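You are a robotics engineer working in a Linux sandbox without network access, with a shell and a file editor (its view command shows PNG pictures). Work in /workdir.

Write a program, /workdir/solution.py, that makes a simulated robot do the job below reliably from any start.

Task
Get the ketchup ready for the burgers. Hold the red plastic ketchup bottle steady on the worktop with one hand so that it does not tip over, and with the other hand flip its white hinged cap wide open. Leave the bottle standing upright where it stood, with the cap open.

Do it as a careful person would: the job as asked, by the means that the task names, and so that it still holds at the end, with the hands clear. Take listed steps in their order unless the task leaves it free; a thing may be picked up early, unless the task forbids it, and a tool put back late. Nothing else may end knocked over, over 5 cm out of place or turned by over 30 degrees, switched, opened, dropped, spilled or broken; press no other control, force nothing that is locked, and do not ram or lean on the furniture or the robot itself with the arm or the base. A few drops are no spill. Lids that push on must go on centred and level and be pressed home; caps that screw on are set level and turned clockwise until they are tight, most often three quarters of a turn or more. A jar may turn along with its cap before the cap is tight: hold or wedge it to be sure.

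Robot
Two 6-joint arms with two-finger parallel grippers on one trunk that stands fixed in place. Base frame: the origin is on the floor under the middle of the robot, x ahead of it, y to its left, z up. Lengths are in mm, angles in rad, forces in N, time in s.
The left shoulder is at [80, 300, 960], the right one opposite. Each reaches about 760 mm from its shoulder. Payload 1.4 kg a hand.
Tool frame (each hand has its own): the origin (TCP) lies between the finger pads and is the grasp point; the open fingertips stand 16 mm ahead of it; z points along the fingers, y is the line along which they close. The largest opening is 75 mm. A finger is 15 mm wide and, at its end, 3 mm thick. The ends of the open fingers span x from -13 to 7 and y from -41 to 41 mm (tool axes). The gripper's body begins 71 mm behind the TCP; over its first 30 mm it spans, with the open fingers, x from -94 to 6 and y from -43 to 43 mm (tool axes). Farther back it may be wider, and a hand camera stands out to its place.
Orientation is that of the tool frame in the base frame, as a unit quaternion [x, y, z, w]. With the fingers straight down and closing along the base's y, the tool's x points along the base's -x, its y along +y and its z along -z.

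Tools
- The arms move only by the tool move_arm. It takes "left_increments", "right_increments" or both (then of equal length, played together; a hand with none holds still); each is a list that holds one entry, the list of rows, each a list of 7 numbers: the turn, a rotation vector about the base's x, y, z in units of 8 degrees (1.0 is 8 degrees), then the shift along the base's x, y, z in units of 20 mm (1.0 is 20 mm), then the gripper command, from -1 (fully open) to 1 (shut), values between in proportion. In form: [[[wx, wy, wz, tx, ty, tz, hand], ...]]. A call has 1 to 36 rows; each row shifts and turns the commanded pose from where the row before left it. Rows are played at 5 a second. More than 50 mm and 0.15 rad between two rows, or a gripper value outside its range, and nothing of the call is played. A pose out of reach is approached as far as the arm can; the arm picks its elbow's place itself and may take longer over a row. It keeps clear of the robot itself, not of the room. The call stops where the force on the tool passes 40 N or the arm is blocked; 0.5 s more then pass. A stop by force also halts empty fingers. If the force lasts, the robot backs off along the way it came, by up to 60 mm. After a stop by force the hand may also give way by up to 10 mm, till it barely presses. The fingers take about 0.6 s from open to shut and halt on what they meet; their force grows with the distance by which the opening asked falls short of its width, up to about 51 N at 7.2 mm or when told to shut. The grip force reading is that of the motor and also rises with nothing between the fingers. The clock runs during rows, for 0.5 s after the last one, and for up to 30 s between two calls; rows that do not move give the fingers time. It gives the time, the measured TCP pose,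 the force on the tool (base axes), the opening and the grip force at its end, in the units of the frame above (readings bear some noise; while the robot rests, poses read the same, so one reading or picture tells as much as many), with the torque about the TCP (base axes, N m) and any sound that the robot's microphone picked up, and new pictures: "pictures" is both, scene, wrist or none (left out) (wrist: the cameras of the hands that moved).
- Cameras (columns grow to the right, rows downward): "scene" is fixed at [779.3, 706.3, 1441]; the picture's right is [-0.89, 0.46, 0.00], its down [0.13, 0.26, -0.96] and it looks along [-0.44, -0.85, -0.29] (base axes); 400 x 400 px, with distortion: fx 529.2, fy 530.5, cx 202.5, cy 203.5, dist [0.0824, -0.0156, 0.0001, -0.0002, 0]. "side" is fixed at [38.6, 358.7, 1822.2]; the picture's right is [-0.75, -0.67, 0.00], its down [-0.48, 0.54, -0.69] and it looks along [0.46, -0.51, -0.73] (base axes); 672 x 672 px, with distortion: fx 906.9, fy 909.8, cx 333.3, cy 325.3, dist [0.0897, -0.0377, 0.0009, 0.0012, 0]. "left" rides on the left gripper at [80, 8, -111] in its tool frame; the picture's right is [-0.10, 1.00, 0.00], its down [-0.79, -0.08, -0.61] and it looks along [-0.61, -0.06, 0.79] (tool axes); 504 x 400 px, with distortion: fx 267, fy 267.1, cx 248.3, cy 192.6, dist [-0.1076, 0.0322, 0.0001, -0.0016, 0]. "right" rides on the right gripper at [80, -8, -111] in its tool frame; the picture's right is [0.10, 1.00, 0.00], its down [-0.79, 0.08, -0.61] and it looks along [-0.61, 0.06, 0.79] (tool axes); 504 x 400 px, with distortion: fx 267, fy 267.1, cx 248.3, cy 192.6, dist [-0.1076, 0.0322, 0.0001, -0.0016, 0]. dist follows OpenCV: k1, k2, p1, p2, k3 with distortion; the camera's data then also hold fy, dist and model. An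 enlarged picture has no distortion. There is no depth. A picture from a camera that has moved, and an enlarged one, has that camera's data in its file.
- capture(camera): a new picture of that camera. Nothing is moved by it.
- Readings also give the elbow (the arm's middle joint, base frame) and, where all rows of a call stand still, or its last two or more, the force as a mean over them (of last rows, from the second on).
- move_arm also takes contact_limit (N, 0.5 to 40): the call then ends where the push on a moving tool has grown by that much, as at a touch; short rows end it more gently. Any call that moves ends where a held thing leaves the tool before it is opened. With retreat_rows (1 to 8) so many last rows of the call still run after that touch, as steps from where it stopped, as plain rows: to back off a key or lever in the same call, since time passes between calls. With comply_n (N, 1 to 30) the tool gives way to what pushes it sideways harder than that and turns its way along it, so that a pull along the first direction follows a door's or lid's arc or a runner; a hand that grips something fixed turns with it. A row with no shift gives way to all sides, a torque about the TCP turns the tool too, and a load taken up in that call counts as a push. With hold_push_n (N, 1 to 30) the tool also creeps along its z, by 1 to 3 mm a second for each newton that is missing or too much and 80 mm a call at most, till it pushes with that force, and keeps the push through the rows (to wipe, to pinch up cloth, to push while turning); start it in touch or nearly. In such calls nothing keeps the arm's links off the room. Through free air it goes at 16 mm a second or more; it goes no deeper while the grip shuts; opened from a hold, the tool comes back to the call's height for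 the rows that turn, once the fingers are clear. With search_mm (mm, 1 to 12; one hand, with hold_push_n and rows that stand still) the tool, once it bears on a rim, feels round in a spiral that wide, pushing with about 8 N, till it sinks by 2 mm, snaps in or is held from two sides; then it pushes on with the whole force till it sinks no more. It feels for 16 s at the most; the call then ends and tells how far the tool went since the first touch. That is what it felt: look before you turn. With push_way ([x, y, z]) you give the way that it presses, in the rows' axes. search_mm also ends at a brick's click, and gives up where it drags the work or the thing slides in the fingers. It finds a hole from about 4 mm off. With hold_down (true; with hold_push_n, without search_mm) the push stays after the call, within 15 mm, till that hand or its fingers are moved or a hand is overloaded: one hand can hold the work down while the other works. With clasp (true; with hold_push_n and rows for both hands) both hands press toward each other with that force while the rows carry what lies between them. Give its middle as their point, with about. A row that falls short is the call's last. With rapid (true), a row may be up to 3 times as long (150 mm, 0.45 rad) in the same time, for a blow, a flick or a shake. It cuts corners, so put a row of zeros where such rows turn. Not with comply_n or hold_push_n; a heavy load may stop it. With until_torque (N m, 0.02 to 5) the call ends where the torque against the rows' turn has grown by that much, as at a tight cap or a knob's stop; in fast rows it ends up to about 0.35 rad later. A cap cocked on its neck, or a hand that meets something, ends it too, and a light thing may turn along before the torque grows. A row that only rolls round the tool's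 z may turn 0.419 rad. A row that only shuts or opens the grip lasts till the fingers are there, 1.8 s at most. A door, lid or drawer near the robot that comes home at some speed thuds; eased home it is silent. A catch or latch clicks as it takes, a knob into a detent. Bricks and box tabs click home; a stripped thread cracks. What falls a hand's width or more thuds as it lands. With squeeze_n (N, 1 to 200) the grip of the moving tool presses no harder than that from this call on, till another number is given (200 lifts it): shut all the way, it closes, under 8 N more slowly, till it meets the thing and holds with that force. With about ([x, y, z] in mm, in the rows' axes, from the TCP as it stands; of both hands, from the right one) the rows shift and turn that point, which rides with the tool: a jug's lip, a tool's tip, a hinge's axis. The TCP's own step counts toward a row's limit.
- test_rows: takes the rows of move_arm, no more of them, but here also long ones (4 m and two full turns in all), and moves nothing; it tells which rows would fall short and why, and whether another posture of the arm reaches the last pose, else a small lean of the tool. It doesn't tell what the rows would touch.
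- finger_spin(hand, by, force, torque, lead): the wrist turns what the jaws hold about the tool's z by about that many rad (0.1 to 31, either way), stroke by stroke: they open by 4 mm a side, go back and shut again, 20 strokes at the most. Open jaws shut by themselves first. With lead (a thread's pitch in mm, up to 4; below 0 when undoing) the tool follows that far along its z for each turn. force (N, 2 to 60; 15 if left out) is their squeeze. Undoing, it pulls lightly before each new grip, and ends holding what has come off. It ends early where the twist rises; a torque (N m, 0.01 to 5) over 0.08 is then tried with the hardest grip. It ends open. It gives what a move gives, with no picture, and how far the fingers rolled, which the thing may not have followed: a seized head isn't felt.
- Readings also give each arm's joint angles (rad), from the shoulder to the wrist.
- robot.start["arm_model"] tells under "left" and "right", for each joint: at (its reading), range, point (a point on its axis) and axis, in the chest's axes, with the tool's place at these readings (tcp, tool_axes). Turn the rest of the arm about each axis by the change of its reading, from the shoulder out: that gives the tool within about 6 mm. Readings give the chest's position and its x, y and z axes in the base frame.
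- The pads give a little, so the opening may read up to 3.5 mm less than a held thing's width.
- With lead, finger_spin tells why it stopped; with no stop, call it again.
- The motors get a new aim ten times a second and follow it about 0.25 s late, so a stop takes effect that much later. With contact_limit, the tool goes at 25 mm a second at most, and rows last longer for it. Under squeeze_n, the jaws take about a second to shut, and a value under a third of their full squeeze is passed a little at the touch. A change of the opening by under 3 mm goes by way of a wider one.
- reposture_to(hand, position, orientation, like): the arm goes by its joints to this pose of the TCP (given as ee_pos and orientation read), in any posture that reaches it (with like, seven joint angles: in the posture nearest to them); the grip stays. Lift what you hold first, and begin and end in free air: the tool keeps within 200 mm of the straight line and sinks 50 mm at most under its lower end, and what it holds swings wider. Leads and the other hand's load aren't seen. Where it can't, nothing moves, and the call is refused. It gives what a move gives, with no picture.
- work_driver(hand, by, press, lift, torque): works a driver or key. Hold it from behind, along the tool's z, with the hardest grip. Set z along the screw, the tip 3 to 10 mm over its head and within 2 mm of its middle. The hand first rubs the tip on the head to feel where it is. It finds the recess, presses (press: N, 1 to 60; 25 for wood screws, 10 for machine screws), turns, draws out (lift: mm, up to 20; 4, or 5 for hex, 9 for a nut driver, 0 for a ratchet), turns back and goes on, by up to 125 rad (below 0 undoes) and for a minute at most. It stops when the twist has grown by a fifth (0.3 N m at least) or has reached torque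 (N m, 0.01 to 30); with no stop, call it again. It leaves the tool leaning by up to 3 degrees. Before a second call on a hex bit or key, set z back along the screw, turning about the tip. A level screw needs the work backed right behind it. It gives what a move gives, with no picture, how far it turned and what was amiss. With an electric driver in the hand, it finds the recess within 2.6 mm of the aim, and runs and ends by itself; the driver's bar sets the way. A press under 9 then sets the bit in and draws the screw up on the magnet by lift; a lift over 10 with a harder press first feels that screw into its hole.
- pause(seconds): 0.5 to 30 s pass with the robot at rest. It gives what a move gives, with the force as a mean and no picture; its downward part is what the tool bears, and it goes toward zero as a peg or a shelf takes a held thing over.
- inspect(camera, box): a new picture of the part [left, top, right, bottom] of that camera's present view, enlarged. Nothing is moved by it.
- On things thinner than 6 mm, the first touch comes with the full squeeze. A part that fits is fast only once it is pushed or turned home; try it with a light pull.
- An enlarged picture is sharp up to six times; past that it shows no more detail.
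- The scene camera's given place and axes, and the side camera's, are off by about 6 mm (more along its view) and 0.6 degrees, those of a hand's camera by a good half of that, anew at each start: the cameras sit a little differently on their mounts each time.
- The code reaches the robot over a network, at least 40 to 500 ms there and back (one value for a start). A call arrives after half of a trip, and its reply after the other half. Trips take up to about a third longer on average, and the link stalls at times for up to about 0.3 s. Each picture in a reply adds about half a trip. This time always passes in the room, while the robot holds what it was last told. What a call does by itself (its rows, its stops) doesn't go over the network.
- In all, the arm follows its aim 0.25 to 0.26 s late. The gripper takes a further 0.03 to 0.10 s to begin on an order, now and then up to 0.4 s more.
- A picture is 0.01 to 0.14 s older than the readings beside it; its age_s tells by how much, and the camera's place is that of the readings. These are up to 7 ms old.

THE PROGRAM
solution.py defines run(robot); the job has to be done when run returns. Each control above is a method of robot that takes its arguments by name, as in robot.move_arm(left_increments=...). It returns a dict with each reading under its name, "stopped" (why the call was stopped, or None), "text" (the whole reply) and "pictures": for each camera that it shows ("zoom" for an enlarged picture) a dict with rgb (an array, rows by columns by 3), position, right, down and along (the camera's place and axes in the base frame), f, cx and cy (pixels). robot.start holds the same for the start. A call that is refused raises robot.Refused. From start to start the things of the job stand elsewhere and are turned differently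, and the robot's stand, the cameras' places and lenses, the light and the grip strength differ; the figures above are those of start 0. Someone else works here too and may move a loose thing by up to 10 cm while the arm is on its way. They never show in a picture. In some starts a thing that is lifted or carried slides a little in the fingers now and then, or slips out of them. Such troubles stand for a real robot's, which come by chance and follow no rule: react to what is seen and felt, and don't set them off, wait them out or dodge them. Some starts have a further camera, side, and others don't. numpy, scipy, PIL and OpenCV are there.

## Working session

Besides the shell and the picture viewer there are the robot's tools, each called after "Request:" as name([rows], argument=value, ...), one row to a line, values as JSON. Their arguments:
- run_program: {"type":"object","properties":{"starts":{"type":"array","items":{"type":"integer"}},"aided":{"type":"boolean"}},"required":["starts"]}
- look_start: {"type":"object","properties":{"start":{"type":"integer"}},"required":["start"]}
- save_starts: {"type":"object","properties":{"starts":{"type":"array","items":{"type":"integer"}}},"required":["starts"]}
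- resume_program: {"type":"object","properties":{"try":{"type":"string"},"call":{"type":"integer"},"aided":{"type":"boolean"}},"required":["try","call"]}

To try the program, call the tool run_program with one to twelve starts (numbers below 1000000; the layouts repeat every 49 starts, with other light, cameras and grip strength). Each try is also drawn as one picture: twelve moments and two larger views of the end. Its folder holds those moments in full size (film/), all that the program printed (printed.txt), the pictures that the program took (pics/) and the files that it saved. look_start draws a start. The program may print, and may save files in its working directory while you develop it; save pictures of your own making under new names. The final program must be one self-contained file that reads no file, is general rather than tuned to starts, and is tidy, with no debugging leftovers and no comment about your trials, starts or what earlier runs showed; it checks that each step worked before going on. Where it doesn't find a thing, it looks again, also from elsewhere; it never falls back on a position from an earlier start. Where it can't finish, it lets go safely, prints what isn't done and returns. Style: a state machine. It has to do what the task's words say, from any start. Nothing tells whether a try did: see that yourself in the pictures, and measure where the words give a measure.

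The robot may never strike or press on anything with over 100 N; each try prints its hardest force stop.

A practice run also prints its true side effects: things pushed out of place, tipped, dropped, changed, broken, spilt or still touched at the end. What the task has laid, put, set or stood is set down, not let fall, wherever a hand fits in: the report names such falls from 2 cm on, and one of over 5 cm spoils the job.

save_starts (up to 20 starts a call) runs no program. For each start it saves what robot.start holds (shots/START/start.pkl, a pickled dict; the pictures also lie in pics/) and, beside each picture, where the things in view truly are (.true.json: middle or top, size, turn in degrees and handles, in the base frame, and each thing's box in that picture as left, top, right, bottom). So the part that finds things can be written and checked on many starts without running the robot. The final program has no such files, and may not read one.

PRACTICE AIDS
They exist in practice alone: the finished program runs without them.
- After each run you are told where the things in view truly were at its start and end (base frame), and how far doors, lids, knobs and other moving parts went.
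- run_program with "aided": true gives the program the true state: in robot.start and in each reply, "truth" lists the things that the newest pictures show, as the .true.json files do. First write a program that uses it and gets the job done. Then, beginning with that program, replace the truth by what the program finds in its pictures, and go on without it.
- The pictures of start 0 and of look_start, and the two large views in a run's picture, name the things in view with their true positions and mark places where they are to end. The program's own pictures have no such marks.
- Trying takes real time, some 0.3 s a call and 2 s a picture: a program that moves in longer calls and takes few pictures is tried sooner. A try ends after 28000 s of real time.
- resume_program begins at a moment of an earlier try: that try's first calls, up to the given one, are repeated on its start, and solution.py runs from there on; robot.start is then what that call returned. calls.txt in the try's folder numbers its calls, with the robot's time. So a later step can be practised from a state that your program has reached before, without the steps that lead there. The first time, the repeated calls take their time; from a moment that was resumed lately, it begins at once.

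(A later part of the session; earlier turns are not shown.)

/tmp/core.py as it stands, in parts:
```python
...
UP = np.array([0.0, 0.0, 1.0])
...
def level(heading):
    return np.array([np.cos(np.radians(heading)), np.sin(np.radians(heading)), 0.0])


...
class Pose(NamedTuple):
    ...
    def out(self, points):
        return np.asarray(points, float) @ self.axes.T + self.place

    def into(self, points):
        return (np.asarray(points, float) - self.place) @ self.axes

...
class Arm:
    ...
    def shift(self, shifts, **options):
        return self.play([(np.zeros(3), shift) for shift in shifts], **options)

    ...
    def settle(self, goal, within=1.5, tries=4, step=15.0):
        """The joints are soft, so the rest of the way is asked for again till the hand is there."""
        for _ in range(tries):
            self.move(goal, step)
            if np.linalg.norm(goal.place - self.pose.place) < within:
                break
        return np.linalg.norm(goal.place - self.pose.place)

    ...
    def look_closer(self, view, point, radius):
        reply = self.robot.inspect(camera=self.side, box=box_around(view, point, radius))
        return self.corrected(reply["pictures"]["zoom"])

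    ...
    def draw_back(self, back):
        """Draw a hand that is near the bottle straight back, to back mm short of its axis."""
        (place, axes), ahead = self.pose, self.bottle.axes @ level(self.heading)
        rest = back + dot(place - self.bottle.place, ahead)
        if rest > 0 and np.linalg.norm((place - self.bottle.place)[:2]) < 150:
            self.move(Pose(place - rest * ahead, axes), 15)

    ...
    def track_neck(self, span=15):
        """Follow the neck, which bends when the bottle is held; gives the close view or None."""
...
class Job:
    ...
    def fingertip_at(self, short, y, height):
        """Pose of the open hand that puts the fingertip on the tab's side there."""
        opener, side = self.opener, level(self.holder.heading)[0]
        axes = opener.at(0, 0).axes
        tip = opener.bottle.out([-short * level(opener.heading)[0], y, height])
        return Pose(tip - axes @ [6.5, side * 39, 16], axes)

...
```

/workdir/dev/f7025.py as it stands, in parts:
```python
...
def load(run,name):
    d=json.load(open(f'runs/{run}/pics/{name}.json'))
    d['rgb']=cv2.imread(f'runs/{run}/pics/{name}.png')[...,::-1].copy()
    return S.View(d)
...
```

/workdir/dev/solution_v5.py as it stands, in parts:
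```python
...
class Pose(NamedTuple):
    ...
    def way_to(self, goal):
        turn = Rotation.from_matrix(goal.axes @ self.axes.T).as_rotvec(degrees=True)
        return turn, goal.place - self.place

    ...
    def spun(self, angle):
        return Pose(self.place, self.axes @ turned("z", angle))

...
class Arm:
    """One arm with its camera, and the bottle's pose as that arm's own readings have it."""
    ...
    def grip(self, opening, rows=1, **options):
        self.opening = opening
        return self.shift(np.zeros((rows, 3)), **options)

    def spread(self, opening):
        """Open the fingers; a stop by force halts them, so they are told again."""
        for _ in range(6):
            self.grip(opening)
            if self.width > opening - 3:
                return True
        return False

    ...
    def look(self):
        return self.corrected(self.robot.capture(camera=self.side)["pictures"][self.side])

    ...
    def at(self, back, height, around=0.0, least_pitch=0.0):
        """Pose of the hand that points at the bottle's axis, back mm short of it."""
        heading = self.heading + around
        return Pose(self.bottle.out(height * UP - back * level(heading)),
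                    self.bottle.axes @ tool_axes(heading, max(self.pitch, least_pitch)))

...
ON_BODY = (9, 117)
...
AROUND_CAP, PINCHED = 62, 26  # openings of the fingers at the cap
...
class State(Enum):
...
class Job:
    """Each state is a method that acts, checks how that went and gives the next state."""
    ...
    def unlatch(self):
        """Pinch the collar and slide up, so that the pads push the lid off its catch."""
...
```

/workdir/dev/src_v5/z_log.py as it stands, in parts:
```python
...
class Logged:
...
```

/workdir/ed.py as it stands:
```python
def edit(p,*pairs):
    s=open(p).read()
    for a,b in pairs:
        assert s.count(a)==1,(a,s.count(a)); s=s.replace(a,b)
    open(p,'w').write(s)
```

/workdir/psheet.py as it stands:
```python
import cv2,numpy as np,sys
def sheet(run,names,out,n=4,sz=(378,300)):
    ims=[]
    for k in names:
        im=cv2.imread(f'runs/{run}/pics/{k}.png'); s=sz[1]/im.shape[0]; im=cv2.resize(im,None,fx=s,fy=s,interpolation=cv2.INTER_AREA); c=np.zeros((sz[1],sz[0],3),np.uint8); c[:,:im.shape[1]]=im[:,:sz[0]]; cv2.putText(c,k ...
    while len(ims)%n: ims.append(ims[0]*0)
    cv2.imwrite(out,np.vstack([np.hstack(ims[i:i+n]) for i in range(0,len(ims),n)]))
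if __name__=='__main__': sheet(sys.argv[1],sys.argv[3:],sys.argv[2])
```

View /workdir/dev/m.png

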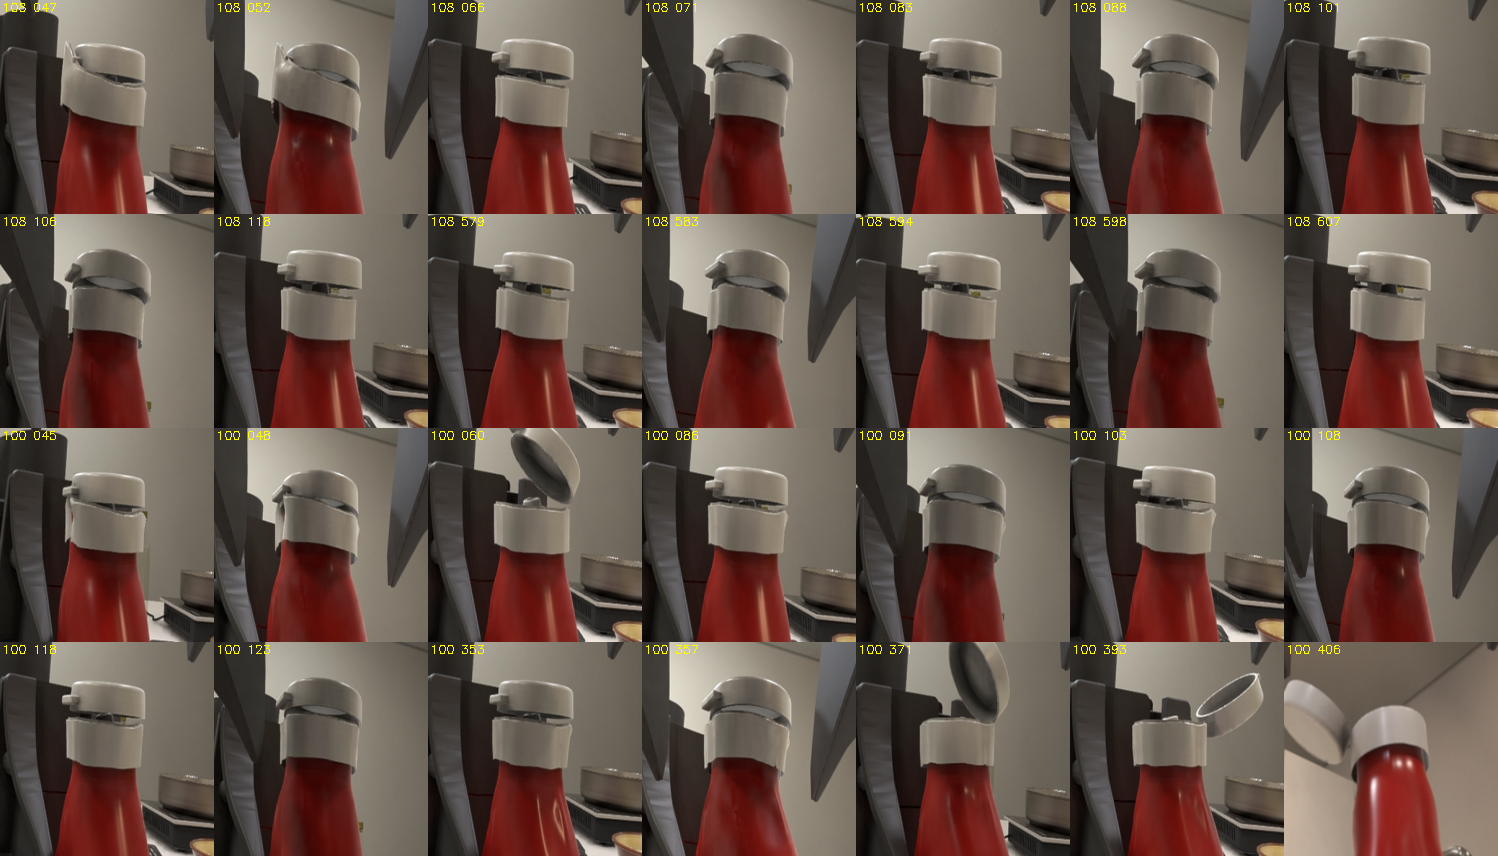

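```bash
cd /workdir && cat src/y_rs.py; echo ------; cat src/y_pb.py; sed -n 44,56p runs/108_start7043/calls.txt; python3 trace.py 108_start7043 left 20 60
```

```text
SH=[]
_fit=fit_bottle
def fit_bottle(*a,**k):
    r=_fit(*a,**k); SH.append(r[1]); return r
_track=Arm.track
def track(s,span):
    ok=_track(s,span); print(' %d'%(100*SH[-1]),end=''); return ok
Arm.track=track
class Dev(Job):
    def note(s,t):
        B=s.opener; print('',t,I(B.bottle.into(B.pose.place)),end=';')
    def plan(s):
        st=super().plan(); print(s.holder.side,int(s.turn_needed),int(s.opener.heading-s.turn_needed-90),s.opener.pitch,end=':'); return st
    def tilt_note(s,b):
        T=s.robot.T; R=s.holder.bottle.axes
        if T:
            ax=np.array(T['lid']['axis']); x=-ax; top=np.array(T['lid']['pivot'])-20*unit(np.cross(UP,x)); z=unit(top-T['bottle']['centre']); print(' tilt',I(np.degrees(z@R)[:2]),end='')
        print('/',None if b is None else I(np.degrees(b.axes[:,2]@R)[:2]),'%d'%(100*SH[-1]),end=';')
    def check_bottle(s):
        st=super().check_bottle(); r=s.robot
        print(' away',I(s.holder.bottle.place-s.home),I(np.subtract(r.T['bottle']['centre'],r.T0['bottle']['centre'])) if r.T0 else '',end=';'); return st
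    def read_lid(s,arm,view):
        e=super().read_lid(arm,view); T=s.robot.T; a=T['lid']['now'] if T else -1
        print('\nLID %.0f/%s'%(a,e),'fit %d'%(100*SH[-1]),I(s.holder.bottle.into(s.holder.pose.place)),end=' ')
        s.data.append(dict(view=dict(rgb=view.rgb,position=view.eye,right=view.axes[0],down=view.axes[1],along=view.axes[2],f=view.focal[0],fy=view.focal[1],cx=view.centre[0],cy=view.centre[1]),bottle=tuple(arm.bottle),angle=a,heading=arm.heading))
        return e
    def restart(s): print('RESTART'); return super().restart()
def run(robot):
    r=Logged(robot); j=Dev(r); j.data=[]
    try: j.run()
    finally: r.save(); pickle.dump(j.data,open('lids.pkl','wb'))
_ct=Arm.come_to; _cc=Dev.check_cap; _run=Dev.run
def jrun(s):
    rng=np.random.default_rng(int(abs(s.robot.start['left_ee_pos'][0]*1000+s.robot.T0['bottle']['centre'][1])))
    when=rng.integers(1,7); size=rng.choice([35,70,100]) if when<6 else 60; n=[0]; print('fake',when,size)
    def track(a,span):
        n[0]+=1
        if n[0]==when:
            off=size*level(rng.uniform(0,360)); print('<MOVED',I(off),'>',end='')
            for b in s.arms: b.bottle=b.bottle.shifted(off)
        ok=_track(a,span); print(' %d'%(100*SH[-1]),end=''); return ok
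    Arm.track=track; s.again=rng.random()<0.4
    _run(s)
def cc(s):
    if s.again: s.again=False; return State.RESTART
    return _cc(s)
Dev.run=jrun; Dev.check_cap=cc
------

SH=[]
_fit=fit_bottle
def fit_bottle(*a,**k):
    r=_fit(*a,**k); SH.append(r[1]); return r
_track=Arm.track
def track(s,span):
    ok=_track(s,span); print(' %d'%(100*SH[-1]),end=''); return ok
Arm.track=track
class Dev(Job):
    def note(s,t):
        B=s.opener; print('',t,I(B.bottle.into(B.pose.place)),end=';')
    def plan(s):
        st=super().plan(); print(s.holder.side,int(s.turn_needed),int(s.opener.heading-s.turn_needed-90),s.opener.pitch,end=':'); return st
    def tilt_note(s,b):
        T=s.robot.T; R=s.holder.bottle.axes
        if T:
            ax=np.array(T['lid']['axis']); x=-ax; top=np.array(T['lid']['pivot'])-20*unit(np.cross(UP,x)); z=unit(top-T['bottle']['centre']); print(' tilt',I(np.degrees(z@R)[:2]),end='')
        print('/',None if b is None else I(np.degrees(b.axes[:,2]@R)[:2]),'%d'%(100*SH[-1]),end=';')
    def check_bottle(s):
        st=super().check_bottle(); r=s.robot
        print(' away',I(s.holder.bottle.place-s.home),I(np.subtract(r.T['bottle']['centre'],r.T0['bottle']['centre'])) if r.T0 else '',end=';'); return st
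    def read_lid(s,arm,view):
        e=super().read_lid(arm,view); T=s.robot.T; a=T['lid']['now'] if T else -1
        print('\nLID %.0f/%s'%(a,e),'fit %d'%(100*SH[-1]),I(s.holder.bottle.into(s.holder.pose.place)),end=' ')
        s.data.append(dict(view=dict(rgb=view.rgb,position=view.eye,right=view.axes[0],down=view.axes[1],along=view.axes[2],f=view.focal[0],fy=view.focal[1],cx=view.centre[0],cy=view.centre[1]),bottle=tuple(arm.bottle),angle=a,heading=arm.heading))
        return e
    def restart(s): print('RESTART'); return super().restart()
def run(robot):
    r=Logged(robot); j=Dev(r); j.data=[]
    try: j.run()
    finally: r.save(); pickle.dump(j.data,open('lids.pkl','wb'))
_cb=Dev.check_bottle
def cb(s):
    if s.visits[State.CHECK_BOTTLE]==1:
        off=25*level(s.home[0]*1000%360); s.home=s.home+off; s.robot.T0['bottle']=dict(centre=s.robot.T0['bottle']['centre']+off)
    return _cb(s)
Dev.check_bottle=cb
44 60.6 s move_arm
45 61.7 s move_arm
46 62.9 s move_arm
47 64.2 s move_arm
48 65.8 s move_arm
49 67.0 s move_arm
50 69.0 s move_arm
51 70.2 s move_arm
52 71.6 s move_arm
53 72.8 s move_arm
54 73.2 s capture
55 73.8 s inspect
56 75.9 s move_arm
20    truth [456.0, -41.0, 1008.0] [471.0, -28.0, 1107.0] 309 0.0 -0.0 None
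21 l 4 [-4,-3,2] [18,-33,-25] -> [414,6,1044] [-48,-4,-4] w75 F [-1,1,2] 
22 l 1 [0,1,0] [-2,1,-5] -> [413,6,1040] [-47,-4,-5] w75 F [0,0,2] 
24 l 4 [0,1,-1] [36,-45,-4] -> [447,-37,1034] [-47,-3,-5] w75 F [-6,4,0] 
25 l 1 [0,0,0] [2,-2,2] -> [450,-40,1036] [-47,-3,-5] w75 F [-3,3,-1] 
27 l 1 [0,0,0] [-2,1,2] -> [449,-40,1036] [-47,-3,-5] w75 F [0,0,-2] 
28 l 1 [0,0,0] [-2,2,2] -> [449,-39,1034] [-47,-3,-5] w75 F [5,-3,0] 
29 l 1 [0,0,0] [-2,1,3] -> [448,-38,1040] [-48,-3,-5] w75 F [3,-2,-2] 
30 l 1 [0,0,0] [0,0,-3] -> [446,-38,1037] [-47,-3,-5] w75 F [3,-1,1] 
31 l 1 [0,0,0] [0,0,0] -> [445,-37,1036] [-48,-3,-5] w42 F [1,0,-1] 
32    truth [445.0, -48.0, 1009.0] [460.0, -44.0, 1107.0] 283 -0.01 -0.0 1122.0
32 l 6 [0,0,-25] [3,2,0] -> [440,-40,1034] [-74,-2,-4] w40 F [-7,3,-1] 
33 l 2 [-2,-2,0] [11,3,0] -> [443,-39,1033] [-76,-5,-4] w40 F [-5,0,0] 
34 l 1 [0,0,0] [0,0,0] -> [443,-39,1033] [-76,-5,-4] w40 F [-6,0,1] 
35    truth [449.0, -49.0, 1009.0] [468.0, -44.0, 1106.0] 282 0.0 0.0 1122.0
35 l 2 [0,-1,2] [8,3,0] -> [446,-38,1033] [-75,-5,-4] w40 F [-7,2,1] 
44    truth [452.0, -47.0, 1009.0] [473.0, -41.0, 1105.0] 282 -0.02 -0.0 1123.0
47    truth [447.0, -48.0, 1010.0] [463.0, -39.0, 1107.0] 282 -0.06 39.5 1110.0
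48    truth [450.0, -48.0, 1008.0] [468.0, -39.0, 1105.0] 282 -0.05 0.4 1104.0
51 l 1 [0,-2,2] [5,0,3] -> [447,-38,1031] [-75,-5,-4] w38 F [-4,-1,2] 
```

```bash
cd /workdir && cat > dev/pin.py <<'EOF'
# per-pinch statistics from aided logs: bulge before the pinch against success
import sys,pickle,glob,os,numpy as np
rows=[]
for f in sorted(glob.glob('runs/*/out.pkl')):
    n=int(f.split('/')[1][:3])
    if n<50: continue
    try: L=pickle.load(open(f,'rb'))
    except Exception: continue
    if not isinstance(L,list): continue
    T={};k=0
    for i,e in enumerate(L):
        if len(e)!=3: break
        nme,kw,r=e
        pre=dict(T)
        for t in r.get('truth') or []: T[t['name'].split()[-1]]=t
        if nme=='move_arm' and kw.get('squeeze_n')==200 and 'lid' in pre and 'bottle' in pre:
            sd='left' if 'left_increments' in kw else 'right'
            if len(kw[sd+'_increments'][0])!=5: continue
            od='right' if sd=='left' else 'left'
            a=[ [t['now'] for t in (x[2].get('truth') or []) if t['name'].endswith('lid')] for x in L[i:i+8]]; a=[x[0] for x in a if x]
            if not a: continue
            k+=1
            last=[x[2] for x in L[:i] if od+'_grasp_force' in x[2]][-1]
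            rows.append((f.split('/')[1],k,pre['lid']['now'],pre['bottle'].get('top_z',np.nan)-pre['lid']['pivot'][2],max(a),a[-1],'force on the tool' in (r.get('stopped') or ''),last[od+'_grasp_force']))
pickle.dump(rows,open('dev/pin.pkl','wb'))
a=np.array([r[1:] for r in rows],float); a=a[a[:,1]<5]
print(len(a))
for lo,hi in ((-20,1),(1,4),(4,8),(8,12),(12,16),(16,99)):
    m=(a[:,2]>=lo)&(a[:,2]<hi); print(lo,hi,m.sum(),'popped',(a[m,3]>8).sum(),'stayed',(a[m,4]>8).sum())
m=np.isnan(a[:,2]); print('nan',m.sum(),(a[m,3]>8).sum(),(a[m,4]>8).sum())
for k in range(1,8):
    m=a[:,0]==k; print(k,m.sum(),(a[m,3]>8).sum(),(a[m,4]>8).sum())
EOF
timeout 500 python3 dev/pin.py
```

```text
113
-20 1 33 popped 3 stayed 3
1 4 20 popped 3 stayed 3
4 8 5 popped 3 stayed 3
8 12 5 popped 3 stayed 2
12 16 17 popped 8 stayed 7
16 99 33 popped 27 stayed 23
nan 0 0 0
1 49 36 31
2 12 2 2
3 8 3 3
4 5 1 0
5 5 0 0
6 4 0 0
7 4 2 2
```

```bash
cd /workdir && cat > dev/snap.py <<'EOF'
# replays a logged try offline and writes the job's state at the start of the k-th EXAMINE
import sys,pickle,base64; sys.path.insert(0,'/workdir/dev')
import solution_v5 as S
L=pickle.load(open(f'runs/{sys.argv[1]}/out.pkl','rb')); K=int(sys.argv[2])
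class R:
    start=L[0][2]; Refused=KeyError; i=0
    def __getattr__(s,n):
        def f(**kw):
            R.i+=1; assert L[R.i][0]==n,(R.i,n); return L[R.i][2]
        return f
class J(S.Job):
    def examine(s):
        if s.visits[S.State.EXAMINE]<K: return super().examine()
        d=dict(arms=[{k:(tuple(v) if k=='bottle' else v) for k,v in vars(a).items() if k not in('robot','readings')} for a in s.arms],holder=s.holder.side,
               job={k:v for k,v in vars(s).items() if k not in('robot','arms','holder','opener','visits')},visits={k.name:v for k,v in s.visits.items()})
        open('src/y_state.py','w').write('STATE=%r\n'%base64.b64encode(pickle.dumps(d))); print('call',R.i); return S.State.END
J(R()).run()
EOF
python3 dev/snap.py 108_start7043 2
cat > src/y_res.py <<'EOF'
import base64
def restored(r,cls):
    d=pickle.loads(base64.b64decode(STATE)); j=cls.__new__(cls); j.robot=r; readings=dict(r.start); j.arms=[]
    for a in d['arms']:
        A=Arm.__new__(Arm); vars(A).update(a); A.bottle=Pose(*A.bottle); A.robot=r; A.readings=readings; j.arms.append(A)
    j.holder,j.opener=j.arms if d['holder']=='left' else j.arms[::-1]
    vars(j).update(d['job']); j.visits=Counter({State[k]:v for k,v in d['visits'].items()}); j.data=[]
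    return j
def bulge(j,t):
    j.opener.look(); T=j.robot.T
    print('\n',t,'bulge',T['bottle'].get('top_z',0)-T['lid']['pivot'][2],'w %.1f %.0fN'%(j.holder.width,j.holder.squeeze),T['bottle']['centre'],T['lid']['now'],end=' ')
EOF
cat > src/y_e1.py <<'EOF'
def run(robot):
    r=Logged(robot); j=restored(r,Dev); A=j.holder
    j.examine(); bulge(j,'stuck')
    for f in (25,32,40):
        A.grip(0,squeeze_n=f); bulge(j,'sq%d'%f)
    A.grip(0,squeeze_n=25); bulge(j,'back to 25')
    A.spread(75); bulge(j,'open')
    A.grip(0,squeeze_n=25); bulge(j,'regrip')
    A.grip(A.width-3.5); j.visits[State.UNLATCH]=1
    j.examine(); j.unlatch(); j.examine(); bulge(j,'after')
EOF
cat > mkx.sh <<'EOF'
#!/bin/bash
cat src/y_dev.py src/y_state.py src/y_res.py src/$1.py > src/y_tmp.py; ./mk3.sh y_tmp
EOF
chmod +x mkx.sh; ./mkx.sh y_e1
```

```text
call 50
```

Request:
resume_program(try="108_start7043", call=50, aided=true)

```text
start 7043: the program ran to its end; ended at 113 s after 39 calls; force stops 2, the hardest at 40 N; side effects: ketchup is still touched; picture: runs/109_start7043/film.png
truly, at the start (base frame, mm): tomato ketchup bottle middle [456.0, -41.0, 1008.0], turned -50.0 degrees; tomato ketchup bottle flip lid middle [456.0, -41.0, 1110.0], turned to -0.0 degrees (shut 0.0, open 150.0); kitchen roll middle [478.0, -417.0, 1025.0], turned -60.0 degrees; dish brush middle [450.0, -625.0, 930.0], turned -78.0 degrees; bun top middle [731.0, 282.0, 931.0]; serving platter middle [732.0, 225.0, 920.0], turned -90.0 degrees; tongs middle [668.0, 566.0, 925.0], turned 92.0 degrees; bun top middle [731.0, 169.0, 931.0]
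truly, at the end (base frame, mm): tomato ketchup bottle middle [455.0, -52.0, 1008.0]; tomato ketchup bottle flip lid middle [461.0, -53.0, 1119.0], turned to 33.7 degrees (shut 0.0, open 150.0); kitchen roll middle [478.0, -417.0, 1025.0], turned -60.0 degrees; bun top middle [731.0, 169.0, 931.0]; serving platter middle [732.0, 225.0, 920.0], turned -90.0 degrees; bun top middle [731.0, 282.0, 931.0]
truly, parts that move: tomato ketchup bottle flip lid turns from 0 (shut) to 150 (open) degrees: -0 at the start, -0 to 39.5 on the way, 33.7 at the end

LID 0/0 fit 81 [-8,-4,115] 19N 
 stuck bulge 0.0 w 38.5 20N [451.0, -50.0, 1007.0] 0.3 
 sq25 bulge 0.0 w 37.9 21N [451.0, -50.0, 1007.0] 0.3 
 sq32 bulge 0.0 w 36.4 27N [451.0, -50.0, 1007.0] 0.3 
 sq40 bulge -1.0 w 35.1 33N [452.0, -50.0, 1007.0] 0.2 
 back to 25 bulge 0.0 w 35.9 29N [452.0, -49.0, 1007.0] 0.3 
 open bulge 0.0 w 74.5 0N [452.0, -51.0, 1008.0] 0.7 
 regrip bulge 0.0 w 38.2 18N [455.0, -51.0, 1007.0] 0.4 
LID 0/0 fit 86 [-10,-2,115] 21N  H20 [3,0,180]; F!   [-8,-1,215];
LID 34/33 fit 94 [-9,-2,115] 21N 
 after bulge 1.0 w 36.9 21N [455.0, -52.0, 1008.0] 33.7
```

```bash
cd /workdir && cat runs/106_start8069/pics/044_left.json | head -c 700; echo; cat > dev/snap2.py <<'EOF'
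# rebuilds the job's state of an unlogged try from its pictures, at the start of the k-th EXAMINE
import sys,pickle,base64,glob,json,cv2,re,numpy as np; sys.path.insert(0,'/workdir/dev')
import solution_v5 as S
from scipy.spatial.transform import Rotation as Ro
ref=pickle.load(open('runs/108_start8069/out.pkl','rb'))[0][2]
def cam(p): return np.array(p['position'],float),np.array([p['right'],p['down'],p['along']],float).T
MOUNT={}
for sd in('left','right'):
    e,C=cam(ref['pictures'][sd]); A=Ro.from_quat(ref[sd+'_orientation']).as_matrix(); MOUNT[sd]=(A.T@(e-ref[sd+'_ee_pos']),A.T@C)
def pic(f):
    d=json.load(open(f[:-3]+'json')); d['rgb']=cv2.imread(f)[...,::-1].copy(); return d
def pose(sd,p):
    e,C=cam(p); A=Ro.from_matrix(C@MOUNT[sd][1].T); return {sd+'_ee_pos':e-A.apply(MOUNT[sd][0]),sd+'_orientation':A.as_quat()}
def snap(run,K):
    fs=sorted(glob.glob(f'runs/{run}/pics/*.png')); q=[f for f in fs if '/000_' not in f]; n0=len(q)
    st=dict(pictures={f.split('_')[-1][:-4]:pic(f) for f in fs if '/000_' in f})
    for sd in MOUNT: st.update(pose(sd,st['pictures'][sd])); st[sd+'_grip_width']=75; st[sd+'_grasp_force']=20
    out={}
    class R:
        start=st; Refused=KeyError
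        def capture(s,camera):
            f=q.pop(0); assert f.endswith(camera+'.png'),(f,camera); p=pic(f)
            if camera in MOUNT: s.rd.update(pose(camera,p))
            return dict(pictures={camera:p})
        def inspect(s,camera,box): return dict(pictures=dict(zoom=pic(q.pop(0))))
        def move_arm(s,**kw):
            sd='left' if 'left_increments' in kw else 'right'; p=np.array(s.rd[sd+'_ee_pos']); A=Ro.from_quat(s.rd[sd+'_orientation'])
            for r in np.array(kw[sd+'_increments'][0]): A=Ro.from_rotvec(r[:3]*8,degrees=True)*A; p=p+r[3:6]*20
            return {sd+'_ee_pos':p,sd+'_orientation':A.as_quat(),sd+'_grip_width':max(40,(1-r[6])*37.5),'stopped':None}
    class J(S.Job):
        def examine(s):
            if s.visits[S.State.EXAMINE]<K: return super().examine()
            out.update(arms=[{k:(tuple(v) if k=='bottle' else v) for k,v in vars(a).items() if k not in('robot','readings')} for a in s.arms],holder=s.holder.side,
               job={k:v for k,v in vars(s).items() if k not in('robot','arms','holder','opener','visits')},visits={k.name:v for k,v in s.visits.items()})
            return S.State.END
    r=R(); j=J(r); r.rd=j.arms[0].readings; j.run()
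    calls=[l.split() for l in open(f'runs/{run}/calls.txt')]; pc=[int(c[0]) for c in calls if c[3]!='move_arm']
    print(run,'call',pc[n0-len(q)]-1,j.holder.side,j.turn_needed,j.opener.heading,j.opener.pitch,np.round(j.opener.mount,1)); out['key']=j.holder.pose.place
    return out
if __name__=='__main__':
    D=[snap(r,2) for r in sys.argv[1:]]
    open('src/y_state.py','w').write('STATE=%r\n'%base64.b64encode(pickle.dumps(D)))
EOF
python3 dev/snap2.py 108_start7043 106_start8069 104_start8038 104_start8046 105_start8049 104_start8045
python3 - <<'EOF'
import sys; sys.path.insert(0,'/workdir')
from ed import edit
edit('/workdir/src/y_res.py',("d=pickle.loads(base64.b64decode(STATE));","d=min(pickle.loads(base64.b64decode(STATE)),key=lambda d:np.linalg.norm(d['key']-r.start[d['holder']+'_ee_pos']));"),
("    return j\n","""    H=j.holder; H.opening=H.width-3; turn,shift=H.at(*ON_BODY).way_to(H.pose)
    for a in j.arms: a.bottle=a.bottle.spun(turn[2])
    j.opener.heading-=turn[2]; j.turn_made+=turn[2]
    return j
"""))
EOF
cat > src/y_e2.py <<'EOF'
def run(robot):
    global PINCH_PLACES,PINCHED
    r=Logged(robot); j=restored(r,Dev); rng=np.random.default_rng(); res=[]
    Dev.read_lid=Job.read_lid; Dev.note=lambda s,t:None
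    j.examine()
    for k in range(6):
        P=(int(rng.choice([-9,-3,3])),int(rng.choice([173,179,184])),int(rng.choice([20,26])))
        PINCH_PLACES=(P[:2],); PINCHED=P[2]; T=r.T; b=T['bottle'].get('top_z',np.nan)-T['lid']['pivot'][2]
        n=len(r.log); j.unlatch(); j.examine(); a=r.T['lid']['now']; print(P,'b%.0f'%b,a,end='; ')
        res.append((*P,b,a,any('force on the tool' in (x[2].get('stopped') or '') for x in r.log[n:])))
        if a>8: break
    pickle.dump(res,open('e2.pkl','wb'))
EOF
./mkx.sh y_e2
```

```text
{"position": [484.6, 163.7, 1055.4], "right": [0.8555, 0.4995, 0.1361], "down": [-0.4098, 0.4929, 0.7675], "along": [0.3163, -0.7123, 0.6265], "f": 267.0, "cx": 248.3, "cy": 192.6, "fy": 267.1, "dist": [-0.1076, 0.0322, 0.0001, -0.0016, 0], "model": "radial", "age_s": 0.117}
108_start7043 call 53 left -25.0 149.875756994714 20 [-1.3  0.7  3.2]
106_start8069 call 49 right 35.0 30.02869671923613 0 [-1.3 -1.7  0. ]
104_start8038 call 53 left -55.0 149.9858517291451 0 [-0.8 -1.3 -0.9]
104_start8046 call 50 right 40.0 30.117284489029743 0 [-2.7  6.1  9.2]
105_start8049 call 52 right 70.0 200.26698012321646 0 [ 1.1  2.7 -2.6]
104_start8045 call 51 right 50.0 190.16014411812807 20 [ 1.7  2.4 -1.4]
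```

Request:
resume_program(try="108_start7043", call=50, aided=true)

```text
start 7043: the program ran to its end; ended at 186 s after 92 calls; force stops 0; side effects: ketchup is still touched; picture: runs/110_start7043/film.png
truly, at the start (base frame, mm): tomato ketchup bottle middle [456.0, -41.0, 1008.0], turned -50.0 degrees; tomato ketchup bottle flip lid middle [456.0, -41.0, 1110.0], turned to -0.0 degrees (shut 0.0, open 150.0); kitchen roll middle [478.0, -417.0, 1025.0], turned -60.0 degrees; dish brush middle [450.0, -625.0, 930.0], turned -78.0 degrees; bun top middle [731.0, 282.0, 931.0]; serving platter middle [732.0, 225.0, 920.0], turned -90.0 degrees; tongs middle [668.0, 566.0, 925.0], turned 92.0 degrees; bun top middle [731.0, 169.0, 931.0]
truly, at the end (base frame, mm): tomato ketchup bottle middle [450.0, -52.0, 1007.0]; tomato ketchup bottle flip lid middle [447.0, -53.0, 1108.0], turned to 0.3 degrees (shut 0.0, open 150.0); kitchen roll middle [478.0, -417.0, 1025.0], turned -60.0 degrees; bun top middle [731.0, 169.0, 931.0]; serving platter middle [732.0, 225.0, 920.0], turned -90.0 degrees; bun top middle [731.0, 282.0, 931.0]
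truly, parts that move: tomato ketchup bottle flip lid turns from 0 (shut) to 150 (open) degrees: -0 at the start, -0 to 0.4 on the way, 0.3 at the end
(-3, 179, 26) b-1 0.4; (-3, 173, 26) b0 0.4; (3, 173, 26) b-1 0.4; (3, 173, 20) b-1 0.4; (3, 179, 20) b-1 0.4; (3, 184, 20) b-1 0.3;
```

Request:
resume_program(try="108_start7043", call=50, aided=true)

```text
start 7043: the program ran to its end; ended at 146 s after 62 calls; force stops 1, the hardest at 40 N; side effects: ketchup is still touched; picture: runs/111_start7043/film.png
truly, at the start (base frame, mm): tomato ketchup bottle middle [456.0, -41.0, 1008.0], turned -50.0 degrees; tomato ketchup bottle flip lid middle [456.0, -41.0, 1110.0], turned to -0.0 degrees (shut 0.0, open 150.0); kitchen roll middle [478.0, -417.0, 1025.0], turned -60.0 degrees; dish brush middle [450.0, -625.0, 930.0], turned -78.0 degrees; bun top middle [731.0, 282.0, 931.0]; serving platter middle [732.0, 225.0, 920.0], turned -90.0 degrees; tongs middle [668.0, 566.0, 925.0], turned 92.0 degrees; bun top middle [731.0, 169.0, 931.0]
truly, at the end (base frame, mm): tomato ketchup bottle middle [451.0, -52.0, 1008.0]; tomato ketchup bottle flip lid middle [453.0, -52.0, 1118.0], turned to 27.9 degrees (shut 0.0, open 150.0); kitchen roll middle [478.0, -417.0, 1025.0], turned -60.0 degrees; bun top middle [731.0, 169.0, 931.0]; serving platter middle [732.0, 225.0, 920.0], turned -90.0 degrees; bun top middle [731.0, 282.0, 931.0]
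truly, parts that move: tomato ketchup bottle flip lid turns from 0 (shut) to 150 (open) degrees: -0 at the start, -0 to 27.9 on the way, 27.9 at the end
(-9, 173, 20) b-1 0.4; (-9, 184, 20) b-1 0.4; (3, 184, 20) b-1 0.3;  F! (3, 184, 26) b-1 27.9;
```

Request:
resume_program(try="108_start7043", call=50, aided=true)

```text
start 7043: the program ran to its end; ended at 188 s after 93 calls; force stops 0; side effects: ketchup is still touched; picture: runs/112_start7043/film.png
truly, at the start (base frame, mm): tomato ketchup bottle middle [456.0, -41.0, 1008.0], turned -50.0 degrees; tomato ketchup bottle flip lid middle [456.0, -41.0, 1110.0], turned to -0.0 degrees (shut 0.0, open 150.0); kitchen roll middle [478.0, -417.0, 1025.0], turned -60.0 degrees; dish brush middle [450.0, -625.0, 930.0], turned -78.0 degrees; bun top middle [731.0, 282.0, 931.0]; serving platter middle [732.0, 225.0, 920.0], turned -90.0 degrees; tongs middle [668.0, 566.0, 925.0], turned 92.0 degrees; bun top middle [731.0, 169.0, 931.0]
truly, at the end (base frame, mm): tomato ketchup bottle middle [452.0, -52.0, 1007.0]; tomato ketchup bottle flip lid middle [451.0, -52.0, 1108.0], turned to 0.3 degrees (shut 0.0, open 150.0); kitchen roll middle [478.0, -417.0, 1025.0], turned -60.0 degrees; bun top middle [731.0, 169.0, 931.0]; serving platter middle [732.0, 225.0, 920.0], turned -90.0 degrees; bun top middle [731.0, 282.0, 931.0]
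truly, parts that move: tomato ketchup bottle flip lid turns from 0 (shut) to 150 (open) degrees: -0 at the start, -0 to 0.4 on the way, 0.3 at the end
(-9, 184, 26) b-1 0.4; (-3, 179, 20) b-1 0.4; (-9, 179, 26) b0 0.4; (-9, 184, 20) b0 0.4; (-3, 179, 26) b0 0.4; (3, 173, 20) b0 0.4;
```

Request:
resume_program(try="106_start8069", call=49, aided=true)

```text
start 8069: the program ran to its end; ended at 79 s after 32 calls; force stops 2, the hardest at 48 N; side effects: ketchup is still touched; picture: runs/113_start8069/film.png
truly, at the start (base frame, mm): tomato ketchup bottle middle [561.0, 7.0, 1008.0], turned -129.0 degrees; tomato ketchup bottle flip lid middle [561.0, 7.0, 1110.0], turned to -0.0 degrees (shut 0.0, open 150.0); kitchen roll middle [478.0, -417.0, 1025.0], turned -60.0 degrees; dish brush middle [450.0, -625.0, 930.0], turned -78.0 degrees; bun top middle [731.0, 282.0, 931.0]; serving platter middle [732.0, 225.0, 920.0], turned -90.0 degrees; bun top middle [731.0, 169.0, 931.0]
truly, at the end (base frame, mm): tomato ketchup bottle middle [558.0, 4.0, 1011.0]; tomato ketchup bottle flip lid middle [580.0, -11.0, 1127.0], turned to 103.9 degrees (shut 0.0, open 150.0); bun top middle [731.0, 169.0, 931.0]; serving platter middle [732.0, 225.0, 920.0], turned -90.0 degrees; bun top middle [731.0, 282.0, 931.0]; mayonnaise tub middle [878.0, -197.0, 946.0], turned -90.0 degrees; kitchen roll middle [478.0, -417.0, 1025.0], turned -60.0 degrees; pale chopping board middle [891.0, -268.0, 911.0], turned -89.0 degrees; chopping board middle [895.0, -271.0, 920.0], turned -88.0 degrees
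truly, parts that move: tomato ketchup bottle flip lid turns from 0 (shut) to 150 (open) degrees: -0 at the start, -0 to 103.9 on the way, 103.9 at the end
 F! (-3, 184, 26) b15 -0.0;  F! (3, 179, 20) b15 103.9;
```

Request:
resume_program(try="106_start8069", call=49, aided=true)

```text
start 8069: the program ran to its end; ended at 69 s after 20 calls; force stops 1, the hardest at 48 N; side effects: ketchup is still touched; picture: runs/114_start8069/film.png
truly, at the start (base frame, mm): tomato ketchup bottle middle [561.0, 7.0, 1008.0], turned -129.0 degrees; tomato ketchup bottle flip lid middle [561.0, 7.0, 1110.0], turned to -0.0 degrees (shut 0.0, open 150.0); kitchen roll middle [478.0, -417.0, 1025.0], turned -60.0 degrees; dish brush middle [450.0, -625.0, 930.0], turned -78.0 degrees; bun top middle [731.0, 282.0, 931.0]; serving platter middle [732.0, 225.0, 920.0], turned -90.0 degrees; bun top middle [731.0, 169.0, 931.0]
truly, at the end (base frame, mm): tomato ketchup bottle middle [557.0, 3.0, 1009.0]; tomato ketchup bottle flip lid middle [560.0, -2.0, 1123.0], turned to 45.6 degrees (shut 0.0, open 150.0); bun top middle [731.0, 169.0, 931.0]; serving platter middle [732.0, 225.0, 920.0], turned -90.0 degrees; bun top middle [731.0, 282.0, 931.0]; mayonnaise tub middle [878.0, -197.0, 946.0], turned -90.0 degrees; kitchen roll middle [478.0, -417.0, 1025.0], turned -60.0 degrees; pale chopping board middle [891.0, -268.0, 911.0], turned -89.0 degrees; chopping board middle [895.0, -271.0, 920.0], turned -88.0 degrees
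truly, parts that move: tomato ketchup bottle flip lid turns from 0 (shut) to 150 (open) degrees: -0 at the start, -0 to 54.8 on the way, 45.6 at the end
 F! (-9, 173, 20) b15 45.6;
```

Request:
resume_program(try="106_start8069", call=49, aided=true)

```text
start 8069: the program ran to its end; ended at 65 s after 17 calls; force stops 1, the hardest at 40 N; side effects: ketchup is still touched; picture: runs/115_start8069/film.png
truly, at the start (base frame, mm): tomato ketchup bottle middle [561.0, 7.0, 1008.0], turned -129.0 degrees; tomato ketchup bottle flip lid middle [561.0, 7.0, 1110.0], turned to -0.0 degrees (shut 0.0, open 150.0); kitchen roll middle [478.0, -417.0, 1025.0], turned -60.0 degrees; dish brush middle [450.0, -625.0, 930.0], turned -78.0 degrees; bun top middle [731.0, 282.0, 931.0]; serving platter middle [732.0, 225.0, 920.0], turned -90.0 degrees; bun top middle [731.0, 169.0, 931.0]
truly, at the end (base frame, mm): tomato ketchup bottle middle [554.0, 10.0, 1009.0]; tomato ketchup bottle flip lid middle [571.0, 6.0, 1126.0], turned to 68.0 degrees (shut 0.0, open 150.0); bun top middle [731.0, 169.0, 931.0]; serving platter middle [732.0, 225.0, 920.0], turned -90.0 degrees; bun top middle [731.0, 282.0, 931.0]; mayonnaise tub middle [878.0, -197.0, 946.0], turned -90.0 degrees; kitchen roll middle [478.0, -417.0, 1025.0], turned -60.0 degrees; pale chopping board middle [891.0, -268.0, 911.0], turned -89.0 degrees; chopping board middle [895.0, -271.0, 920.0], turned -88.0 degrees
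truly, parts that move: tomato ketchup bottle flip lid turns from 0 (shut) to 150 (open) degrees: -0 at the start, -0 to 68 on the way, 68 at the end
 F! (3, 179, 20) b15 68.0;
```

```bash
cd /workdir && cat > src/y_e3.py <<'EOF'
def L(j): j.opener.look(); return j.robot.T['lid']['now']
def F(j): return I(np.array(j.opener.readings[j.opener.side+'_contact_force'])@j.opener.bottle.axes)
def lidgrip(j,z,sq,back=5):
    B=j.opener; B.opening=62
    B.settle(B.at(45,190),3,2); B.track_neck(); B.settle(B.at(back,z),1.5,4)
    B.grip(0,squeeze_n=sq); B.look(); print('\nlidgrip',z,sq,I(B.bottle.into(B.pose.place)),'w%.1f'%B.width,F(j),end=' ')
    B.shift([8*UP]*3); print('->',I(B.bottle.into(B.pose.place)),'w%.1f'%B.width,F(j),L(j),end=' ')
    B.grip(62,squeeze_n=200); B.spread(62); B.draw_back(65); j.examine(); print(j.robot.T['lid']['now'],end='')
    return j.robot.T['lid']['now']
def pry(j,push):
    B=j.opener; Y=B.bottle.axes[:,1]
    tip=lambda: I(B.bottle.into(B.pose.out([6.5,level(j.holder.heading)[0]*39,16])))
    B.settle(j.fingertip_at(15,-36,176),3,2); B.track_neck(); B.settle(j.fingertip_at(-2,-22,174),1.5,3)
    B.shift([push/2*Y]*2); v=B.look(); B.look_closer(v,B.bottle.out(190*UP),40); print('\npry',push,tip(),F(j),end=' ')
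    for k in range(4):
        B.shift([8*UP+push/2*Y]*2); v=B.look(); B.look_closer(v,B.bottle.out(190*UP),40); print(tip(),F(j),j.robot.T['lid']['now'],end=' ')
        if B.pose.place[2]>j.fingertip_at(0,-20,198).place[2]: break
    B.draw_back(65); j.examine(); print(j.robot.T['lid']['now'],end='')
    return j.robot.T['lid']['now']
def run(robot):
    r=Logged(robot); j=restored(r,Dev)
    Dev.read_lid=Job.read_lid; Dev.note=lambda s,t:None
    j.examine()
    for f,*a in PLAN:
        if f(j,*a)>8: break
PLAN=[(lidgrip,209,20),(pry,12),(lidgrip,206,35),(pry,24)]
EOF
./mkx.sh y_e3
```

```text
(no output)
```

Request:
resume_program(try="108_start7043", call=50, aided=true)

```text
start 7043: the program ran to its end; ended at 160 s after 78 calls; force stops 0; side effects: ketchup is still touched; picture: runs/116_start7043/film.png
truly, at the start (base frame, mm): tomato ketchup bottle middle [456.0, -41.0, 1008.0], turned -50.0 degrees; tomato ketchup bottle flip lid middle [456.0, -41.0, 1110.0], turned to -0.0 degrees (shut 0.0, open 150.0); kitchen roll middle [478.0, -417.0, 1025.0], turned -60.0 degrees; dish brush middle [450.0, -625.0, 930.0], turned -78.0 degrees; bun top middle [731.0, 282.0, 931.0]; serving platter middle [732.0, 225.0, 920.0], turned -90.0 degrees; tongs middle [668.0, 566.0, 925.0], turned 92.0 degrees; bun top middle [731.0, 169.0, 931.0]
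truly, at the end (base frame, mm): tomato ketchup bottle middle [453.0, -50.0, 1008.0]; tomato ketchup bottle flip lid middle [453.0, -49.0, 1109.0], turned to 0.4 degrees (shut 0.0, open 150.0); kitchen roll middle [478.0, -417.0, 1025.0], turned -60.0 degrees; bun top middle [731.0, 169.0, 931.0]; serving platter middle [732.0, 225.0, 920.0], turned -90.0 degrees; bun top middle [731.0, 282.0, 931.0]
truly, parts that move: tomato ketchup bottle flip lid turns from 0 (shut) to 150 (open) degrees: -0 at the start, -0 to 0.4 on the way, 0.4 at the end

lidgrip 209 20 [3,-2,215] w0.2 [1,-3,-2] -> [3,-5,237] w0.2 [0,-5,-4] 0.4 0.4
pry 12 [-6,-16,184] [0,-7,-1] [-8,-5,202] [-2,-7,-1] 0.4 0.4
lidgrip 206 35 [1,0,216] w21.6 [1,-4,1] -> [2,-3,229] w0.1 [1,-4,-4] 0.4 0.4
pry 24 [-10,-8,197] [0,-9,3] [-9,26,204] [-2,-9,-2] 0.4 0.4
```

```bash
cd /workdir && ls runs/116_start7043/pics/*.png | sed 's/.*\///;s/.png//' | tr '\n' ' '
```

```text
068_right 069_zoom 072_right 073_zoom 081_right 084_right 091_right 092_zoom 096_right 097_zoom 103_right 104_zoom 107_right 108_zoom 114_right 115_zoom 118_right 119_zoom 124_right 126_right 133_right 134_zoom 138_right 139_zoom 144_right 146_zoom 148_right 149_zoom 154_right 155_zoom 
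```

```bash
cd /workdir && python3 psheet.py 116_start7043 dev/m.png 081_right 124_right 103_right 104_zoom 108_zoom 144_right 146_zoom 149_zoom
```

```text
(no output)
```

View /workdir/dev/m.png

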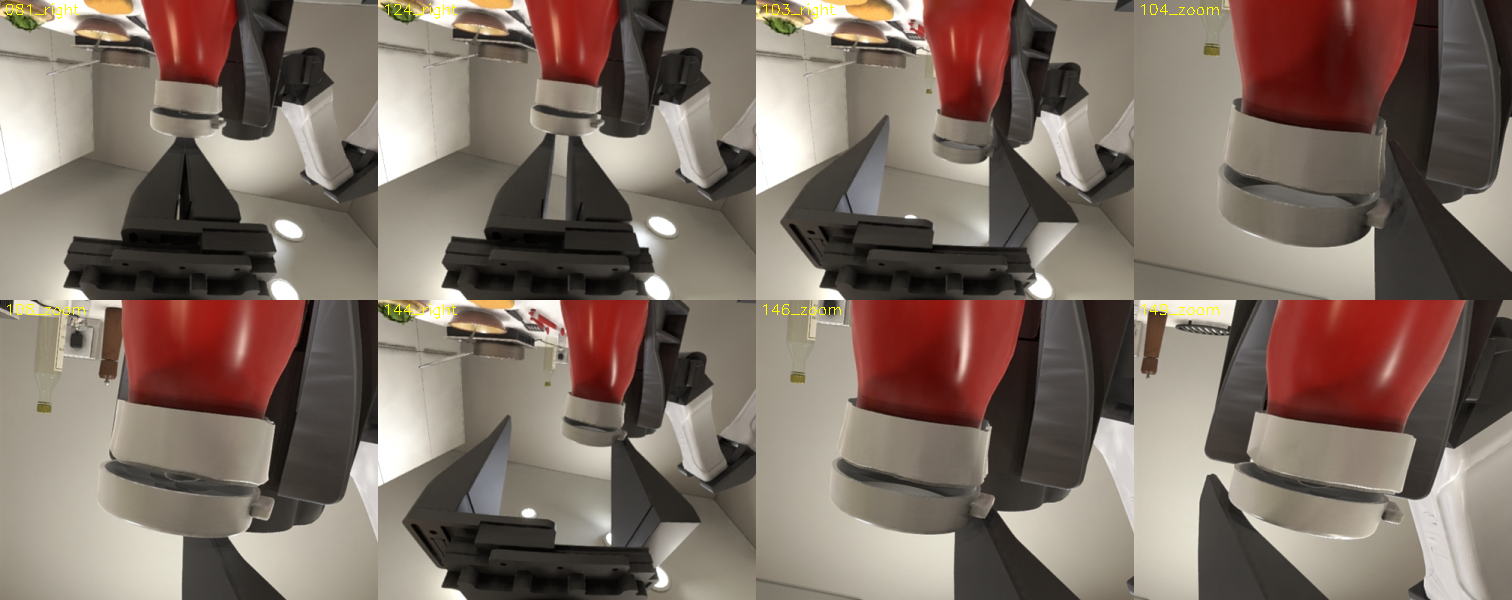

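```bash
cd /workdir && cat > src/y_e4.py <<'EOF'
def run(robot):
    global PINCH_PLACES,PINCHED
    r=Logged(robot); j=restored(r,Dev)
    Dev.read_lid=Job.read_lid; Dev.note=lambda s,t:None
    j.examine()
    for k in range(4):
        P=(3,179,20)
        PINCH_PLACES=(P[:2],); PINCHED=P[2]; T=r.T; b=T['bottle'].get('top_z',np.nan)-T['lid']['pivot'][2]
        j.unlatch(); j.examine(); a=r.T['lid']['now']; print(P,'b%.0f'%b,a,r.T['bottle']['centre'],end='; ')
        if a>8: break
EOF
./mkx.sh y_e4
```

```text
(no output)
```

Request:
resume_program(try="104_start8038", call=53, aided=true)

```text
start 8038: the program ran to its end; ended at 132 s after 63 calls; force stops 2, the hardest at 50 N; side effects: ketchup is still touched; picture: runs/117_start8038/film.png
truly, at the start (base frame, mm): tomato ketchup bottle middle [491.0, 28.0, 1008.0], turned -16.0 degrees; tomato ketchup bottle flip lid middle [491.0, 28.0, 1110.0], turned to -0.0 degrees (shut 0.0, open 150.0); kitchen roll middle [478.0, -417.0, 1025.0], turned -60.0 degrees; dish brush middle [450.0, -625.0, 930.0], turned -78.0 degrees; bun top middle [731.0, 282.0, 931.0]; serving platter middle [732.0, 225.0, 920.0], turned -90.0 degrees; tongs middle [668.0, 566.0, 925.0], turned 92.0 degrees; bun top middle [731.0, 169.0, 931.0]
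truly, at the end (base frame, mm): tomato ketchup bottle middle [484.0, 20.0, 1008.0]; tomato ketchup bottle flip lid middle [485.0, 22.0, 1109.0], turned to 0.4 degrees (shut 0.0, open 150.0); bun top middle [731.0, 169.0, 931.0]; serving platter middle [732.0, 225.0, 920.0], turned -90.0 degrees; bun top middle [731.0, 282.0, 931.0]; kitchen roll middle [478.0, -417.0, 1025.0], turned -60.0 degrees
truly, parts that move: tomato ketchup bottle flip lid turns from 0 (shut) to 150 (open) degrees: -0 at the start, -0 to 39.4 on the way, 0.4 at the end
(3, 179, 20) b15 0.7 [480.0, 19.0, 1009.0];  F! (3, 179, 20) b4 0.4 [481.0, 18.0, 1007.0]; (3, 179, 20) b1 0.4 [483.0, 19.0, 1008.0];  F! (3, 179, 20) b1 0.4 [484.0, 20.0, 1008.0];
```

Request:
resume_program(try="104_start8046", call=50, aided=true)

```text
start 8046: the program ran to its end; ended at 83 s after 18 calls; force stops 1, the hardest at 40 N; side effects: ketchup is still touched; picture: runs/118_start8046/film.png
truly, at the start (base frame, mm): tomato ketchup bottle middle [443.0, -111.0, 1008.0], turned -156.0 degrees; tomato ketchup bottle flip lid middle [443.0, -111.0, 1110.0], turned to -0.0 degrees (shut 0.0, open 150.0); kitchen roll middle [428.0, -417.0, 1025.0], turned -60.0 degrees; dish brush middle [400.0, -625.0, 930.0], turned -78.0 degrees; bun top middle [681.0, 282.0, 931.0]; serving platter middle [682.0, 225.0, 920.0], turned -90.0 degrees; washing-up liquid middle [410.0, -800.0, 979.0], turned -90.0 degrees; washing-up liquid pump middle [420.0, -800.0, 1079.0], slid to -0.0 (shut 0.0, open 13.0); bun top middle [681.0, 169.0, 931.0]; sponge middle [550.0, -680.0, 926.0]; tongs middle [618.0, 566.0, 925.0], turned 92.0 degrees; tap lever middle [654.0, -595.0, 965.0], turned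 to -0.0 degrees (shut 0.0, open 50.0)
truly, at the end (base frame, mm): tomato ketchup bottle middle [437.0, -106.0, 1010.0]; tomato ketchup bottle flip lid middle [440.0, -114.0, 1122.0], turned to 38.9 degrees (shut 0.0, open 150.0); kitchen roll middle [428.0, -417.0, 1025.0], turned -60.0 degrees; bun top middle [681.0, 169.0, 931.0]; mayonnaise tub middle [828.0, -197.0, 946.0], turned -90.0 degrees; serving platter middle [682.0, 225.0, 920.0], turned -90.0 degrees
truly, parts that move: tomato ketchup bottle flip lid turns from 0 (shut) to 150 (open) degrees: -0 at the start, -0 to 38.9 on the way, 38.9 at the end; washing-up liquid pump slides from 0 (shut) to 13 (open) mm: -0 at the start, -0 to -0 on the way, -0 at the end; tap lever turns from 0 (shut) to 50 (open) degrees: -0 at the start, -0 to -0 on the way, -0 at the end
 F! (3, 179, 20) b19 38.9 [437.0, -106.0, 1010.0];
```

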